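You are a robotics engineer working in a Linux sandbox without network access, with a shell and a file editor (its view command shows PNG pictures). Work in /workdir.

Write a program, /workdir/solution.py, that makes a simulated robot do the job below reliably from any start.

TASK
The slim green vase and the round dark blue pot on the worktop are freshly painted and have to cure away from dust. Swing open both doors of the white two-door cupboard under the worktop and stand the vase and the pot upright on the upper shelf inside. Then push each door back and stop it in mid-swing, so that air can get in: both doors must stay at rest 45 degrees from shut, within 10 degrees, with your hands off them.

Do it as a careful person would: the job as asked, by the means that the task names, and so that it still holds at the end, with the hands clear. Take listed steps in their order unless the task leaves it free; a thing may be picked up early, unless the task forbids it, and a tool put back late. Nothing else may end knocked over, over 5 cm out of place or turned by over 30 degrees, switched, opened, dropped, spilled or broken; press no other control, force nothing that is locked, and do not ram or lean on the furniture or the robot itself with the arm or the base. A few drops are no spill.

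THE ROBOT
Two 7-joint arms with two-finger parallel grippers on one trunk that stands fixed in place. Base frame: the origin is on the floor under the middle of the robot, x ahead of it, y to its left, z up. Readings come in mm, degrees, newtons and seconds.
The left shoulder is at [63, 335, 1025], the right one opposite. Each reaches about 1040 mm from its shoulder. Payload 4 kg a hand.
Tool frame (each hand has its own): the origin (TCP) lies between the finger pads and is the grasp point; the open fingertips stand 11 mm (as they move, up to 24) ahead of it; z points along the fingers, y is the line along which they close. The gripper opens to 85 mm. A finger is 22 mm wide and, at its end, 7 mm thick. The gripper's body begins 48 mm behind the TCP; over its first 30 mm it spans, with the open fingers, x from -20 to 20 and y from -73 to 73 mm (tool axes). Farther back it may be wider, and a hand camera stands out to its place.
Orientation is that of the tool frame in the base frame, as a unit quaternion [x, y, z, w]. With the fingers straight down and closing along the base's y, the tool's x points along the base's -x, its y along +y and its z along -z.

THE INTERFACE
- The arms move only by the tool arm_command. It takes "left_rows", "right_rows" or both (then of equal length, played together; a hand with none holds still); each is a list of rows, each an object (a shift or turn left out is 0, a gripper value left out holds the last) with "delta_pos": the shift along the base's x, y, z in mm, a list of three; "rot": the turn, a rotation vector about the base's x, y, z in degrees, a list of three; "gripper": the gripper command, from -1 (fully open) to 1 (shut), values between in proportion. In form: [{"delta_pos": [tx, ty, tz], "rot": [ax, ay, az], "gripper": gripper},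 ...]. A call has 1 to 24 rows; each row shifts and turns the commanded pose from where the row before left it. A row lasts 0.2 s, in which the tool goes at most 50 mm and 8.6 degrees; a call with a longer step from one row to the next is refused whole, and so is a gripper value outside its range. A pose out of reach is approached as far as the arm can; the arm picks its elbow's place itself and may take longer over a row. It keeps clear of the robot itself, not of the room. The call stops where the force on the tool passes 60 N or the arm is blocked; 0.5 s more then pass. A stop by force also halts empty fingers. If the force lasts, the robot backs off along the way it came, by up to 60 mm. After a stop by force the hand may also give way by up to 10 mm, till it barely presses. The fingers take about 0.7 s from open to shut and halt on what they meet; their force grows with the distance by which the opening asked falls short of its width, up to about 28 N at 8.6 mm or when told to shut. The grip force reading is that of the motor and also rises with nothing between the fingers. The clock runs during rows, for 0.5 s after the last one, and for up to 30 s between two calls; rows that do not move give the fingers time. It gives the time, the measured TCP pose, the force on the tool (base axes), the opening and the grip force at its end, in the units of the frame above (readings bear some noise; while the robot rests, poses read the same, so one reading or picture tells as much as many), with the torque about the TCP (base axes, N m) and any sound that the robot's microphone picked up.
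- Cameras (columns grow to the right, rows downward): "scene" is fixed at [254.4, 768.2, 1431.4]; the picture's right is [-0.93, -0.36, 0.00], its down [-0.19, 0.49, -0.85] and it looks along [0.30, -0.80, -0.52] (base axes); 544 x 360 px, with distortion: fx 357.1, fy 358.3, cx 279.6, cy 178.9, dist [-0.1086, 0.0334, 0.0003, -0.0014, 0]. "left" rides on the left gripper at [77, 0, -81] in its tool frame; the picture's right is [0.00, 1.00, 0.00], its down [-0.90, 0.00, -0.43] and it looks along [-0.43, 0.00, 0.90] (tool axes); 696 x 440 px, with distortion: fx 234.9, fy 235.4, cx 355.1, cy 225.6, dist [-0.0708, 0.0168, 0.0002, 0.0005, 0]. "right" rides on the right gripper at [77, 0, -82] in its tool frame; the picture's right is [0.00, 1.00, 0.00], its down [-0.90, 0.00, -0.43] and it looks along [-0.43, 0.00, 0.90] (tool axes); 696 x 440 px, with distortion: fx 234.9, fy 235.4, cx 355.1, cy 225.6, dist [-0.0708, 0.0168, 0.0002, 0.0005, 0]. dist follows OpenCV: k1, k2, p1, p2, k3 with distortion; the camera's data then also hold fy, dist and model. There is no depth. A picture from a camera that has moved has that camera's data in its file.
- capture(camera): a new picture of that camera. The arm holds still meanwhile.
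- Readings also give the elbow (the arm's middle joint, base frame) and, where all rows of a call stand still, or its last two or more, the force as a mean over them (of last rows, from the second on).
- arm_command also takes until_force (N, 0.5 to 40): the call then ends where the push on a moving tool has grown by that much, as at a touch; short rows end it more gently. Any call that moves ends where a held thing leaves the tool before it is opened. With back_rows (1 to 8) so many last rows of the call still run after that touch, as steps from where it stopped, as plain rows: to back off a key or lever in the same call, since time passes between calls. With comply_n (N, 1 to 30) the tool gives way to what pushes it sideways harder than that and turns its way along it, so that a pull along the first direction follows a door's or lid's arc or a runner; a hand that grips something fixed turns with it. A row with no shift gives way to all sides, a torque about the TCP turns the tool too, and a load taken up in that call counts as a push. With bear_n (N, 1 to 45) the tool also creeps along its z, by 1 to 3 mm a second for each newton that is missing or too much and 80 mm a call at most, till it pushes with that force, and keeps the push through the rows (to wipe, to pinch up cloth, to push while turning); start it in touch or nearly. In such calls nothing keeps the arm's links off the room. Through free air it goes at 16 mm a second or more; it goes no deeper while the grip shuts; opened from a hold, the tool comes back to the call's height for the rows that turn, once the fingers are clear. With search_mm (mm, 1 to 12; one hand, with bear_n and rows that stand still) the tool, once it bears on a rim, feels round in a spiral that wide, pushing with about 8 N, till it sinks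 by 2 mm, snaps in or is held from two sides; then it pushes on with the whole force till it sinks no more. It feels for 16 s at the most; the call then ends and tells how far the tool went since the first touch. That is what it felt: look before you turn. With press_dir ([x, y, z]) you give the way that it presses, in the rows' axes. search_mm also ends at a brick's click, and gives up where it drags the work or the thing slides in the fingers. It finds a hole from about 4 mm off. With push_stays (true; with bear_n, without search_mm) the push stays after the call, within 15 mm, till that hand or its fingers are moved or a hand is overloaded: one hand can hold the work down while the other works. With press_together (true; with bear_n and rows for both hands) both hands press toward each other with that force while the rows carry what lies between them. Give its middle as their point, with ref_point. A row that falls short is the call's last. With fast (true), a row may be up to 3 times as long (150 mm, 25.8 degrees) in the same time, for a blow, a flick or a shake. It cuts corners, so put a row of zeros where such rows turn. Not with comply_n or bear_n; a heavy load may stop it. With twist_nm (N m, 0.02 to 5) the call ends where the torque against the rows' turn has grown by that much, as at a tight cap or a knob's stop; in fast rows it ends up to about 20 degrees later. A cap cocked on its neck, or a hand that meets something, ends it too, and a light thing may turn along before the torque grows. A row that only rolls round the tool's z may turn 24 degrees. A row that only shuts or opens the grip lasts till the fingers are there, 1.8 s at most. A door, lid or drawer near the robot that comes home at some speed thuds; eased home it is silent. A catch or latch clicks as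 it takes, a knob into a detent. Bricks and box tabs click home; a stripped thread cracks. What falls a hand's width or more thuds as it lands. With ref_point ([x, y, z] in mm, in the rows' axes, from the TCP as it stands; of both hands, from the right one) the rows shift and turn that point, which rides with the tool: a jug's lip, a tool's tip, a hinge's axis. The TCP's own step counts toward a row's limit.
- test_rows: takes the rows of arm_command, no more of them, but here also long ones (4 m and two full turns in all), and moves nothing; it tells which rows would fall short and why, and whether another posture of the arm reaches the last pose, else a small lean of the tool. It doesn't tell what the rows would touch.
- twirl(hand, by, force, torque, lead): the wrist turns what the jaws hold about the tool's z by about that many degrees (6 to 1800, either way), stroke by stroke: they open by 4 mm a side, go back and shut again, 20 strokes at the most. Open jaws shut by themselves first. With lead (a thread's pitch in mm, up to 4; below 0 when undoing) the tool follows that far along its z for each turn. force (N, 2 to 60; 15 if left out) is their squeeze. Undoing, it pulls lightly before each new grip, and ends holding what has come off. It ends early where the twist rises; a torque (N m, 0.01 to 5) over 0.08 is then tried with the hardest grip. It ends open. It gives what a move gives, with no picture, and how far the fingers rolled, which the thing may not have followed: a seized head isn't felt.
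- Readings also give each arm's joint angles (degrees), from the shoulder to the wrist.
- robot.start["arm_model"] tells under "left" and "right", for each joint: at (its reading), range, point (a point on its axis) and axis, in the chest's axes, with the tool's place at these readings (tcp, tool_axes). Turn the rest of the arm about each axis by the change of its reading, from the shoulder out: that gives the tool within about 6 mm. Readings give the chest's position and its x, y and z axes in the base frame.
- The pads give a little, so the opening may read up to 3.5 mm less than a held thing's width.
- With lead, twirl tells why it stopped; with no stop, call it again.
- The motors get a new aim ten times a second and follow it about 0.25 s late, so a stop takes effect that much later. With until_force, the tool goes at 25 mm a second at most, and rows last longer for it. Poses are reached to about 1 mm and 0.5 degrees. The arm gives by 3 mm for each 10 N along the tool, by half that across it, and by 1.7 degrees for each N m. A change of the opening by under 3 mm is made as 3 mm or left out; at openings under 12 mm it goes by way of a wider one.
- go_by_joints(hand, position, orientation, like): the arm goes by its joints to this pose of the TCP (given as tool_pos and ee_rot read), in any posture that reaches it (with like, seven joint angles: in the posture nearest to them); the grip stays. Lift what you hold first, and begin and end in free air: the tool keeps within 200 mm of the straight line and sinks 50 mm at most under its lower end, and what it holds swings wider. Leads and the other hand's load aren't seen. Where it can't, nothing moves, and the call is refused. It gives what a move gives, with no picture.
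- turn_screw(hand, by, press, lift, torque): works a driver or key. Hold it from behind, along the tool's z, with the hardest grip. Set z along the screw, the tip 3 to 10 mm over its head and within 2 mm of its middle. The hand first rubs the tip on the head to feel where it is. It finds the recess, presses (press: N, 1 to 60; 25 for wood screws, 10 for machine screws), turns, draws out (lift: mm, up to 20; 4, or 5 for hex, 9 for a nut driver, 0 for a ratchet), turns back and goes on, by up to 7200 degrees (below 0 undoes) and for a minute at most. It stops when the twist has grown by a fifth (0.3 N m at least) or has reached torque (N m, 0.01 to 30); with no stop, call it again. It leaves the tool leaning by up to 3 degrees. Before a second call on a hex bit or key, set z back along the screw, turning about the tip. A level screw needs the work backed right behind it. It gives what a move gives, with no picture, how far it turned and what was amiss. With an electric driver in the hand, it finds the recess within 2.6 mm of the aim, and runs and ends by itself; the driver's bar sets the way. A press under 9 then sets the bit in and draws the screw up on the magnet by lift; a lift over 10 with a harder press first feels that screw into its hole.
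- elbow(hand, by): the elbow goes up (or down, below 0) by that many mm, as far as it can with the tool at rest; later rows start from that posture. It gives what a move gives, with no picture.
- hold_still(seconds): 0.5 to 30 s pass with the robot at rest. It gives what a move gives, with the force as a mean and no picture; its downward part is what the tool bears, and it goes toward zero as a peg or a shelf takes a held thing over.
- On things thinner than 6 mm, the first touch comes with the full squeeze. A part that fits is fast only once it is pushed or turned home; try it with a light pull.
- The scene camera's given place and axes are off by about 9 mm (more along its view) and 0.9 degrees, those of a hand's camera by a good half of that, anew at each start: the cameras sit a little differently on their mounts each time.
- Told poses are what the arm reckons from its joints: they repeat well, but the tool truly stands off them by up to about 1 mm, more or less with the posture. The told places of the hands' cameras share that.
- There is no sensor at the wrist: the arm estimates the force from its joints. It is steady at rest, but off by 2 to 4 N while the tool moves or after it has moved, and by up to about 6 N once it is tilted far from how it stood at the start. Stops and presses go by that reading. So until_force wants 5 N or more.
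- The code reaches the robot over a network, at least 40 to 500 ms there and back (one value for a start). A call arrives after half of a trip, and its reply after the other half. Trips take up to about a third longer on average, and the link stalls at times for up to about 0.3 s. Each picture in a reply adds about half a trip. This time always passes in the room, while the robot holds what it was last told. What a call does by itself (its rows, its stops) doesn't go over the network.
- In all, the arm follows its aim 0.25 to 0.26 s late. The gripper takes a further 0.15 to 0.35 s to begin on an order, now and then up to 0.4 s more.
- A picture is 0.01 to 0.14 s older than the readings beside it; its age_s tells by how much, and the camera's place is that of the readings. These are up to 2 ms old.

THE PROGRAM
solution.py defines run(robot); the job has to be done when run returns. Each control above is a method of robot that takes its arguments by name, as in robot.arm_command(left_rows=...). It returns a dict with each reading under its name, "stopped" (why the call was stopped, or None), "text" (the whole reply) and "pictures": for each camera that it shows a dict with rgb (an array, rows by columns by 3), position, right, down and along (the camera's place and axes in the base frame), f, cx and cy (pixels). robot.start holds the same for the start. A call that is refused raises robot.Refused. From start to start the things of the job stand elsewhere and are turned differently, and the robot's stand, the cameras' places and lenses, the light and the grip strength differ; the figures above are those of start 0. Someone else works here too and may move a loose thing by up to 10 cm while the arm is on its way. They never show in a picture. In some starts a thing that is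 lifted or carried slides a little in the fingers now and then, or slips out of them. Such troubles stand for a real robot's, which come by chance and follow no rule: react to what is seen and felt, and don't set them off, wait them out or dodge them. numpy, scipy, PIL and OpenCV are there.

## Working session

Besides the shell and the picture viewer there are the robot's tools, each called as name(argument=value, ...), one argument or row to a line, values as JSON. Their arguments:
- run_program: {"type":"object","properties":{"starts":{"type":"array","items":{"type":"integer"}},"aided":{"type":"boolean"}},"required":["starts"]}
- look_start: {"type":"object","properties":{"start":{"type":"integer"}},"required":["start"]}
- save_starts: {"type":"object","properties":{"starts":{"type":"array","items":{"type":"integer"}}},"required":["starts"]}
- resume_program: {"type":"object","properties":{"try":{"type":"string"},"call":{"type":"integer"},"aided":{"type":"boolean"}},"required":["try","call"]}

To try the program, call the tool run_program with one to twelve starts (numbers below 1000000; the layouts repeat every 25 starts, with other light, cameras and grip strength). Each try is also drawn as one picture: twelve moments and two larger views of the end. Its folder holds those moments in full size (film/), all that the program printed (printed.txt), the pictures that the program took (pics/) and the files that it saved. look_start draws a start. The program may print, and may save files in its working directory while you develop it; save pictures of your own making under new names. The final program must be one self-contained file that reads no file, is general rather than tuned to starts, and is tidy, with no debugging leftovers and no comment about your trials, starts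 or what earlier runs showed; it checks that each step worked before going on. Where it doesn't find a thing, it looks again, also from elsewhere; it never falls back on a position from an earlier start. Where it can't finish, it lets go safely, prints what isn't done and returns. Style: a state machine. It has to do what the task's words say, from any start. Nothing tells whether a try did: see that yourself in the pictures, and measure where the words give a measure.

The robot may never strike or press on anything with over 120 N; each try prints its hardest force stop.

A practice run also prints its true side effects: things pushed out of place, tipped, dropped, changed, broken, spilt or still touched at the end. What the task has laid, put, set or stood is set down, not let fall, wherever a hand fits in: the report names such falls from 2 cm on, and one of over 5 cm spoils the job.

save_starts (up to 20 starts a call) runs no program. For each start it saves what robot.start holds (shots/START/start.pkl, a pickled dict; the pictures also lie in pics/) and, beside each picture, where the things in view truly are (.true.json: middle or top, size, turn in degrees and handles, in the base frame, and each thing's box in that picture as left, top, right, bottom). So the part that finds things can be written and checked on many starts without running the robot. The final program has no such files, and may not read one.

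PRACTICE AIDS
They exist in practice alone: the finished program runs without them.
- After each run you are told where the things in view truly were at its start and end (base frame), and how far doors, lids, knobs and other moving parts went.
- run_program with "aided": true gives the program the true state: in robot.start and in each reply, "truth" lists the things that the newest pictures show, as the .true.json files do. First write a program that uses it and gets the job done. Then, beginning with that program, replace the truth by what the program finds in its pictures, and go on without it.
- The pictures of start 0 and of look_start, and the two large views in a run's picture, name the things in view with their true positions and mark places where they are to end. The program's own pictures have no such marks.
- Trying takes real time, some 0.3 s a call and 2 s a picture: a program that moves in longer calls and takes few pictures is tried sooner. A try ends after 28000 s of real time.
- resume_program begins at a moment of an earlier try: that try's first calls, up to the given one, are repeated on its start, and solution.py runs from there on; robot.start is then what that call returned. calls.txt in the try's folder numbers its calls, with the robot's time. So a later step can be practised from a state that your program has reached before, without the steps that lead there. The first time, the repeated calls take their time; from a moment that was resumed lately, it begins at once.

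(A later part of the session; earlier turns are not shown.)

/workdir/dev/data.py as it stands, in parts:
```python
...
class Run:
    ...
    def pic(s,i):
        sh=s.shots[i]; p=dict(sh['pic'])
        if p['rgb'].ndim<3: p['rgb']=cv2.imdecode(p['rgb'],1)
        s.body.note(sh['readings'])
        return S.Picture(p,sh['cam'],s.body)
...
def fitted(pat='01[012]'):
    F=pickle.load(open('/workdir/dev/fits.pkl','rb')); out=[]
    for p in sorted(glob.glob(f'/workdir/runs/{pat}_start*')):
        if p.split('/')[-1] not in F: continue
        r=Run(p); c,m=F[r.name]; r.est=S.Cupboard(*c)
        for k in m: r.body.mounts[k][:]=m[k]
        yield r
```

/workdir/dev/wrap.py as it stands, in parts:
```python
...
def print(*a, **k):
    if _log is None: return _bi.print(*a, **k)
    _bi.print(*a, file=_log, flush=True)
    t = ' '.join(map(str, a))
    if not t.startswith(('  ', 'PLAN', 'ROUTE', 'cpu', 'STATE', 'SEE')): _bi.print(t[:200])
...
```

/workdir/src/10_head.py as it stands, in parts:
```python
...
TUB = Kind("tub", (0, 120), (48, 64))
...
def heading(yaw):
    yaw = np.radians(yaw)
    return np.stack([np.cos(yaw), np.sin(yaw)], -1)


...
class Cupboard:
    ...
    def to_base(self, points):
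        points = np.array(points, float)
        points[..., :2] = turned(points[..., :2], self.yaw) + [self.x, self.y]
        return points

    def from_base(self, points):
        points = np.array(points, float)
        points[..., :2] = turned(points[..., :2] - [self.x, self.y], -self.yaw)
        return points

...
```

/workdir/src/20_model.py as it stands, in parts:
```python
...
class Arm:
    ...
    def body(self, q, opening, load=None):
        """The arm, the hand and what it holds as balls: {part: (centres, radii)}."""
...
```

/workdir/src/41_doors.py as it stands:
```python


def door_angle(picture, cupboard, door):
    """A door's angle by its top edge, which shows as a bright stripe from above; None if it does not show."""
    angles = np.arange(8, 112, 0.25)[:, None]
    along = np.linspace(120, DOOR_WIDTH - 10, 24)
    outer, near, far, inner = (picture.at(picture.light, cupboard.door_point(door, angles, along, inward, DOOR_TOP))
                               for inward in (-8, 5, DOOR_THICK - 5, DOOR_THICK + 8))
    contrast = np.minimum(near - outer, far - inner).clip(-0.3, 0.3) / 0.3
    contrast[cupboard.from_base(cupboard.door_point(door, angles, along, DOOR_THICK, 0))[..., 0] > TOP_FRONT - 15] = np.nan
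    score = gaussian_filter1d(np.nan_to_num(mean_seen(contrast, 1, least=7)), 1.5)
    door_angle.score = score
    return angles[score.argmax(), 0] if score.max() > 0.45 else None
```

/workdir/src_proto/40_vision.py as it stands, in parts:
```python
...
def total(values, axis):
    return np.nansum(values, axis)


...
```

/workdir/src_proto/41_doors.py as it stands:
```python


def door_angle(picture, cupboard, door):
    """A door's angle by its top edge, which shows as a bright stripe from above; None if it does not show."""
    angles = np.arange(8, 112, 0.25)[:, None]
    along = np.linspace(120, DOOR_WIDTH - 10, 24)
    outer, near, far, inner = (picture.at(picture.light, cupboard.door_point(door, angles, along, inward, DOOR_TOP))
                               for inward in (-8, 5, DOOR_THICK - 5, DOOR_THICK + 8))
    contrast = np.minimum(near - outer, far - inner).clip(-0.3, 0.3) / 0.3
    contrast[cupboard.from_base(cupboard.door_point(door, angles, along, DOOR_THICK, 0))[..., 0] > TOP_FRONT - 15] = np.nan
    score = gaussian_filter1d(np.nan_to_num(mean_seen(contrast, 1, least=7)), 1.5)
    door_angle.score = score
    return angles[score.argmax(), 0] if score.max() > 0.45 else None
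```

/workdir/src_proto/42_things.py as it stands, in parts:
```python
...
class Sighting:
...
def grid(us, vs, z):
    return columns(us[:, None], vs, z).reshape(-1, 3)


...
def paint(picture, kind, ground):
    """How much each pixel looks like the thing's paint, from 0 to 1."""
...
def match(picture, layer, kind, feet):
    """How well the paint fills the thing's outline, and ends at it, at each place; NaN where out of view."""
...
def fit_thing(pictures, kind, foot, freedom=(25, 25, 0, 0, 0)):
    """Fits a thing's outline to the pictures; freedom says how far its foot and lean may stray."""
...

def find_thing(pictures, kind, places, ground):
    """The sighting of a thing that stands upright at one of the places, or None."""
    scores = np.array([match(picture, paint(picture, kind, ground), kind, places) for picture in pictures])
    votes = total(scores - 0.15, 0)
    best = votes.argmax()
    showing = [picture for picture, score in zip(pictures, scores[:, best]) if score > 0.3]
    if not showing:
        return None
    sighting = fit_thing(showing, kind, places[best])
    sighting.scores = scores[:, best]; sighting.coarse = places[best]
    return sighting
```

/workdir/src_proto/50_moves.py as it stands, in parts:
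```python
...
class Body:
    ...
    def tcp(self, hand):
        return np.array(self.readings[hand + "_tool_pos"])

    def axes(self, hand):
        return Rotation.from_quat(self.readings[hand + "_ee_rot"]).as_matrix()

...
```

View /workdir/runs/012_start45/film.png

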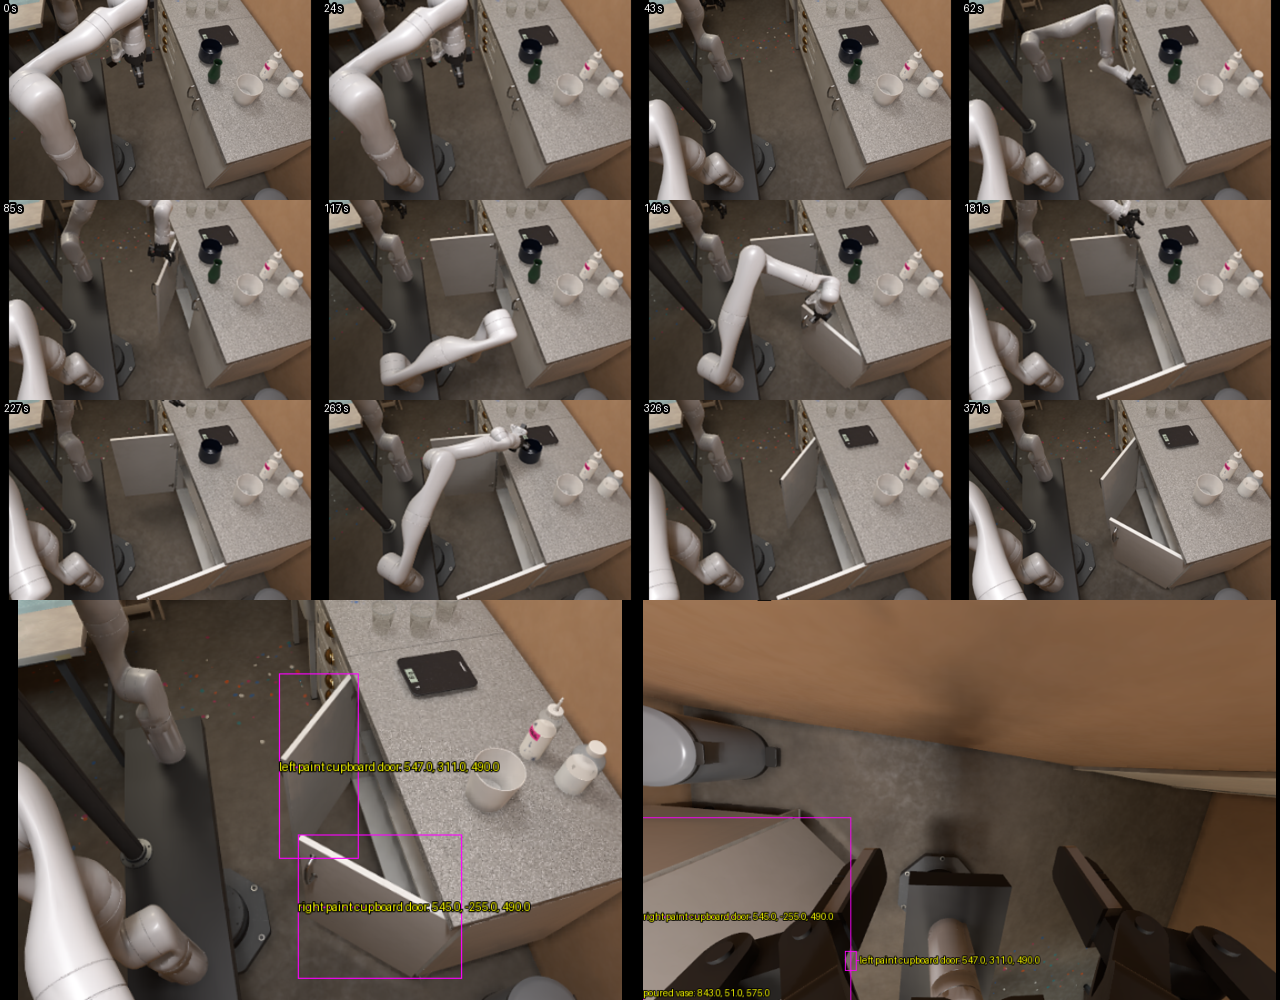

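```bash
cd /workdir && python3 - <<'EOF'
import re
s=open('src/42_things.py').read()
i=s.index('def find_thing')
s=s[:i]+'''def find_thing(pictures, kind, places, ground, expected=None):
    """The sighting of a thing that stands upright at one of the places, or None."""
    layers = [paint(picture, kind, ground) for picture in pictures]

    def scores(feet):
        return np.array([match(picture, layer, kind, feet) for picture, layer in zip(pictures, layers)])

    votes = total(scores(places) - 0.15, 0)
    if kind is TUB:
        foot = places[votes.argmax()]
        support = np.nan_to_num(scores(foot[None])).max()
        return Sighting(foot, np.zeros(2), support) if support > 0.5 else None
    starts = [] if expected is None else [expected]
    for _ in range(3):
        starts.append(places[votes.argmax()])
        votes[np.linalg.norm(places - starts[-1], axis=1) < 25] = -np.inf
    best, best_merit = None, 0
    for foot in starts:
        showing = [picture for picture, score in zip(pictures, scores(foot[None])[:, 0]) if score > 0.3]
        if showing:
            sighting = fit_thing(showing, kind, foot)
            merit = np.nan_to_num(scores(sighting.foot[None])).max() + 2 * sighting.support
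            if sighting.support >= 0.55 and merit > best_merit:
                best, best_merit = sighting, merit
    return best
'''
open('src/42_things.py','w').write(s)
s=open('src/41_doors.py').read().replace("    door_angle.score = score\n","")
open('src/41_doors.py','w').write(s)
EOF
cat > dev/t_thing.py <<'EOF'
import data,numpy as np,time,sys
S=data.S
def show(s,f): return 'NONE' if s is None else f"{np.linalg.norm((s.foot-f)[:2]):.0f} s{s.support:.2f}"
for r in data.fitted():
    W=r.est.to_base(S.grid(np.arange(-10,540,8.),np.arange(-440,900,8.),870)); G=W[::7]
    P=[r.pic(i) for i in (3,4,5)]; t=time.time()
    out=[show(S.find_thing(P,k,W,G),r.foot(5,k)) for k in (S.VASE,S.POT)]
    t=time.time()-t
    if len(r.shots)>40:
        for k,ii in ((S.VASE,(16,17,18)),(S.POT,(26,27,28))):
            out+=[show(S.find_thing([r.pic(i)],k,W,G,r.foot(i,k)+[20,-20,0]),r.foot(i,k)) for i in ii]
        neg=[(i,k.name,r.est.from_base(s.foot).round(),s.support) for k,ii in ((S.VASE,(26,27,28,42)),(S.POT,(42,37,38))) for i in ii for s in [S.find_thing([r.pic(i)],k,W,G,r.foot(5,k))] if s]
        out.append(f'neg {neg}')
    print(r.name[9:],f'{t:.1f}',*out,sep='|')
EOF
cd dev && time python3 t_thing.py
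```

```text
0|1.4|2 s0.91|4 s0.90|1 s1.00|1 s1.00|2 s0.93|11 s1.00|5 s1.00|5 s0.97|neg []
23|1.5|2 s0.97|2 s0.92|3 s1.00|1 s1.00|1 s0.94|1 s0.99|3 s1.00|3 s0.88|neg [(26, 'vase', array([ 49., 900., 870.]), np.float64(0.5714285714285714)), (42, 'vase', array([ 49., 900., 870.]), np.float64(0.5714285714285714))]
8|1.2|3 s0.92|3 s0.92|2 s0.82|4 s0.90|3 s0.64|2 s1.00|5 s0.79|5 s0.78|neg []
1|1.2|1 s1.00|2 s1.00|5 s1.00|2 s1.00|2 s0.90|3 s0.99|4 s0.96|5 s0.79|neg []
10|1.3|2 s1.00|2 s0.97|2 s1.00|2 s1.00|1 s0.91|1 s1.00|4 s0.97|3 s0.99|neg []
11|1.3|2 s1.00|3 s0.96|1 s1.00|3 s0.72|6 s0.79|3 s1.00|5 s0.96|4 s1.00|neg []
12|1.2|1 s1.00|3 s0.97
13|1.6|1 s1.00|6 s0.99|9 s1.00|3 s1.00|3 s1.00|8 s1.00|2 s0.95|2 s0.87|neg []
14|1.4|2 s0.76|1 s0.98|26 s0.85|1 s1.00|1 s0.97|5 s1.00|1 s0.91|3 s0.90|neg []
2|1.5|3 s1.00|1 s0.98|4 s1.00|2 s1.00|1 s0.88|6 s1.00|2 s1.00|2 s0.90|neg []
3|1.6|2 s1.00|4 s0.94|2 s1.00|3 s0.93|3 s0.79|7 s1.00|2 s1.00|2 s0.87|neg []
5|1.3|2 s1.00|7 s0.98|4 s1.00|5 s1.00|7 s0.92|5 s1.00|1 s0.97|1 s0.94|neg []
6|1.3|0 s1.00|3 s0.97|0 s1.00|1 s1.00|1 s0.91|3 s0.99|2 s0.95|1 s0.89|neg []
7|1.5|2 s1.00|2 s0.99|6 s1.00|3 s1.00|2 s0.93|9 s1.00|3 s0.99|4 s0.90|neg []
9|1.2|1 s1.00|3 s1.00|0 s1.00|3 s1.00|3 s0.92|7 s1.00|1 s0.95|1 s0.88|neg []
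29|1.4|3 s1.00|1 s0.99|2 s1.00|2 s0.94|3 s0.90|2 s1.00|3 s0.99|3 s0.97|neg []
37|1.1|3 s1.00|3 s0.99|1 s1.00|5 s1.00|5 s0.98|1 s1.00|2 s0.93|3 s0.89|neg []
38|1.2|2 s1.00|4 s0.99|11 s1.00|5 s1.00|5 s1.00|14 s1.00|5 s1.00|4 s0.94|neg []
40|1.4|2 s1.00|1 s1.00|1 s1.00|3 s1.00|3 s0.95|5 s1.00|4 s0.97|3 s0.96|neg []
41|1.4|3 s1.00|2 s0.96|5 s1.00|1 s1.00|2 s0.90|2 s1.00|2 s0.91|3 s0.82|neg []
42|1.3|2 s0.95|4 s0.99|3 s1.00|2 s1.00|1 s0.87|2 s1.00|4 s0.90|3 s0.76|neg []
43|1.2|2 s1.00|1 s1.00|3 s1.00|3 s1.00|3 s0.98|2 s1.00|2 s0.99|2 s0.94|neg []
44|1.3|1 s1.00|1 s1.00|2 s1.00|1 s1.00|1 s0.86|6 s1.00|3 s1.00|3 s0.88|neg []
45|1.3|2 s1.00|3 s0.93|5 s1.00|2 s1.00|2 s0.99|2 s1.00|6 s0.96|6 s0.97|neg []
46|1.2|5 s0.91|2 s0.98|5 s1.00|4 s1.00|4 s0.97|8 s1.00|5 s0.95|5 s0.84|neg []
47|1.4|2 s1.00|1 s0.99|3 s1.00|3 s1.00|3 s0.94|5 s1.00|4 s0.84|6 s0.85|neg []
49|1.2|2 s1.00|2 s0.98|7 s1.00|7 s1.00|7 s0.98|9 s1.00|7 s0.95|7 s0.90|neg []
real	2m2.428s
user	1m52.256s
sys	0m5.917s
```

```bash
cd /workdir/dev && cat > t_v.py <<'EOF'
import data,numpy as np
S=data.S; rng=np.random.default_rng(0)
R={}
for r in data.fitted():
    if len(r.shots)<40: continue
    for k,g in ((S.VASE,19),(S.POT,29)):
        p=r.pic(g); f=r.foot(g,k)
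        for d in (4,25,50):
            e=f+[*d*S.heading(rng.uniform(0,360)),0]
            s=S.fit_thing([p],k,e)
            R.setdefault((k.name,'grip',d),[]).append((s.support,np.linalg.norm(s.foot-e)))
        off=r.body.axes(p.camera).T@(f-r.body.tcp(p.camera))
        p=r.pic(g+1); exp=r.body.tcp(p.camera)+r.body.axes(p.camera)@off
        for d in (0,30):
            e=exp+[0,0,d]
            s=S.fit_thing([p],k,e,(10,10,14,4,4))
            R.setdefault((k.name,'lift',d),[]).append((s.support,(e-s.foot)[2]))
        p=r.pic(g+3); exp=r.body.tcp(p.camera)+r.body.axes(p.camera)@off
        s=S.fit_thing([p],k,exp,(10,10,14,4,4))
        R.setdefault((k.name,'down',0),[]).append((s.support,(exp-s.foot)[2]))
for k,v in R.items():
    print(k,' '.join(f'{a*10:.0f}:{b:.0f}' for a,b in sorted(v)))
EOF
python3 t_v.py
```

```text
('vase', 'grip', 4) 8:2 8:2 8:6 8:6 9:4 9:5 9:5 9:2 9:5 9:5 9:1 9:3 9:2 9:3 9:6 9:6 9:8 9:4 9:7 9:7 9:7 10:9 10:5 10:4 10:4 10:5
('vase', 'grip', 25) 1:3 1:1 2:15 2:12 2:6 2:8 2:11 3:1 3:18 3:14 3:20 3:2 3:3 4:24 4:7 4:9 4:19 4:4 4:21 4:8 5:7 5:32 5:24 5:5 6:22 10:24
('vase', 'grip', 50) 0:0 0:0 0:14 0:13 1:9 1:5 1:4 1:6 1:13 2:25 2:18 2:7 2:12 2:29 2:22 3:23 3:3 3:8 3:24 4:9 4:24 4:22 4:17 4:20 5:20 5:12
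('vase', 'lift', 0) 8:-5 9:-1 9:-2 9:-5 9:-3 9:-2 10:1 10:3 10:-4 10:1 10:-5 10:-4 10:-4 10:-3 10:-3 10:-3 10:-3 10:-2 10:-2 10:-2 10:-1 10:-1 10:-0 10:0 10:1 10:2
('vase', 'lift', 30) 2:-7 3:-7 3:-14 3:-10 3:6 4:5 4:0 4:-3 4:11 4:-8 4:-4 4:-9 4:-6 4:-8 4:1 5:5 5:0 5:4 5:-13 5:12 5:-4 5:6 5:-12 6:-8 7:-1 10:23
('vase', 'down', 0) 6:-14 6:-12 7:-8 7:-8 9:0 9:-1 10:-3 10:-3 10:1 10:-2 10:-8 10:-6 10:-3 10:-0 10:-6 10:-4 10:-3 10:-3 10:-1 10:0 10:0 10:1 10:1 10:1 10:2 10:2
('pot', 'grip', 4) 6:5 7:2 7:4 7:3 7:4 7:9 7:5 7:9 7:10 7:5 7:6 7:7 7:6 7:4 7:8 7:9 8:1 8:2 8:6 8:6 8:3 8:6 8:6 9:7 9:4 9:7
('pot', 'grip', 25) 2:8 3:11 4:12 4:14 5:8 5:8 5:13 5:26 5:17 6:21 6:18 6:23 6:20 6:24 7:26 7:26 7:20 7:23 7:20 8:22 8:24 8:25 8:22 9:22 9:23 9:24
('pot', 'grip', 50) 1:7 1:13 1:6 1:5 1:8 2:9 2:9 2:9 2:4 2:10 2:20 2:5 2:4 2:1 2:12 2:13 2:9 2:8 3:13 3:1 3:13 3:36 4:7 4:4 4:7 7:46
('pot', 'lift', 0) 8:5 9:-3 9:4 9:2 9:-2 9:9 9:1 9:4 9:3 9:4 10:2 10:3 10:6 10:0 10:2 10:0 10:3 10:-1 10:3 10:5 10:1 10:4 10:-0 10:-0 10:3 10:4
('pot', 'lift', 30) 1:-4 2:4 2:-11 3:-4 3:-18 3:1 3:-20 4:-6 4:8 4:0 4:-14 4:-15 4:12 4:-8 5:8 5:-17 5:10 5:1 5:14 6:-12 6:20 7:-5 7:24 8:28 8:17 9:30
('pot', 'down', 0) 9:4 9:1 9:9 9:1 9:3 9:6 9:4 9:5 9:2 10:7 10:1 10:2 10:6 10:4 10:5 10:3 10:7 10:8 10:3 10:9 10:1 10:2 10:2 10:3 10:4 10:10
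```

```bash
cd /workdir/dev && cat > t_v.py <<'EOF'
import data,numpy as np
S=data.S; rng=np.random.default_rng(0)
R={}
for r in data.fitted():
    if len(r.shots)<40: continue
    for k,g in ((S.VASE,19),(S.POT,29)):
        p=r.pic(g); f=r.foot(g,k)
        off=r.body.axes(p.camera).T@(f-r.body.tcp(p.camera))
        for j,d in ((1,0),(1,30),(3,0),(3,18)):
            p=r.pic(g+j); exp=r.body.tcp(p.camera)+r.body.axes(p.camera)@off
            e=exp+[*rng.normal(size=2)*3,d]
            s=max((S.fit_thing([p],k,e-[0,0,z],(10,10,10,4,4)) for z in (0,14,28)),key=lambda s:s.support)
            R.setdefault((k.name,j,d),[]).append(((e-s.foot)[2],s.support))
for k,v in R.items():
    print(k,' '.join(f'{a:.0f}:{b*10:.0f}' for a,b in sorted(v)))
EOF
python3 t_v.py
```

```text
('vase', 1, 0) -4:10 -4:10 -4:10 -4:10 -4:10 -3:9 -3:10 -2:10 -2:10 -2:10 -2:10 -2:9 -2:10 -1:9 -1:9 -1:10 -1:10 -0:10 -0:8 -0:10 -0:10 0:10 1:10 2:10 3:10 5:10
('vase', 1, 30) 23:10 23:9 23:10 23:10 23:8 23:10 24:10 24:9 24:10 25:10 25:10 25:10 25:10 25:9 25:10 25:9 25:10 26:10 26:10 26:10 27:10 28:9 29:10 29:10 31:10 32:10
('vase', 3, 0) -5:10 -4:10 -4:10 -3:10 -3:10 -3:10 -2:10 -1:10 -1:10 -1:10 -0:10 -0:10 -0:9 -0:10 0:10 0:10 1:10 1:10 1:10 1:10 2:10 2:10 3:10 5:10 10:10 15:9
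('vase', 3, 18) 6:8 8:10 11:10 11:10 12:10 12:9 12:10 12:10 12:10 12:10 13:10 13:10 13:8 14:10 14:10 14:9 14:10 15:10 16:10 17:10 17:10 18:10 18:10 18:10 20:10 22:10
('pot', 1, 0) -1:9 -0:10 0:10 0:10 1:10 1:10 1:10 2:10 3:10 3:9 3:10 3:10 4:10 4:10 4:10 4:10 4:10 5:10 5:10 5:10 5:10 6:10 7:10 7:10 9:10 10:10
('pot', 1, 30) 25:9 26:10 28:9 28:9 29:10 30:10 30:10 31:10 31:9 31:10 31:10 32:10 32:9 32:10 32:9 33:10 33:10 33:9 33:10 34:10 34:10 34:9 34:10 35:8 36:10 37:10
('pot', 3, 0) -2:9 1:10 2:10 2:10 3:10 3:9 3:10 3:10 3:10 4:9 4:9 4:10 4:10 4:10 4:10 5:10 5:10 6:10 7:10 8:10 8:10 9:10 9:10 10:10 11:10 11:10
('pot', 3, 18) 13:10 19:9 20:9 20:10 21:10 21:10 21:9 21:10 21:10 22:9 22:10 22:10 22:10 23:10 23:10 23:9 24:10 24:10 24:9 25:10 25:10 26:10 27:10 28:9 28:10 29:9
```

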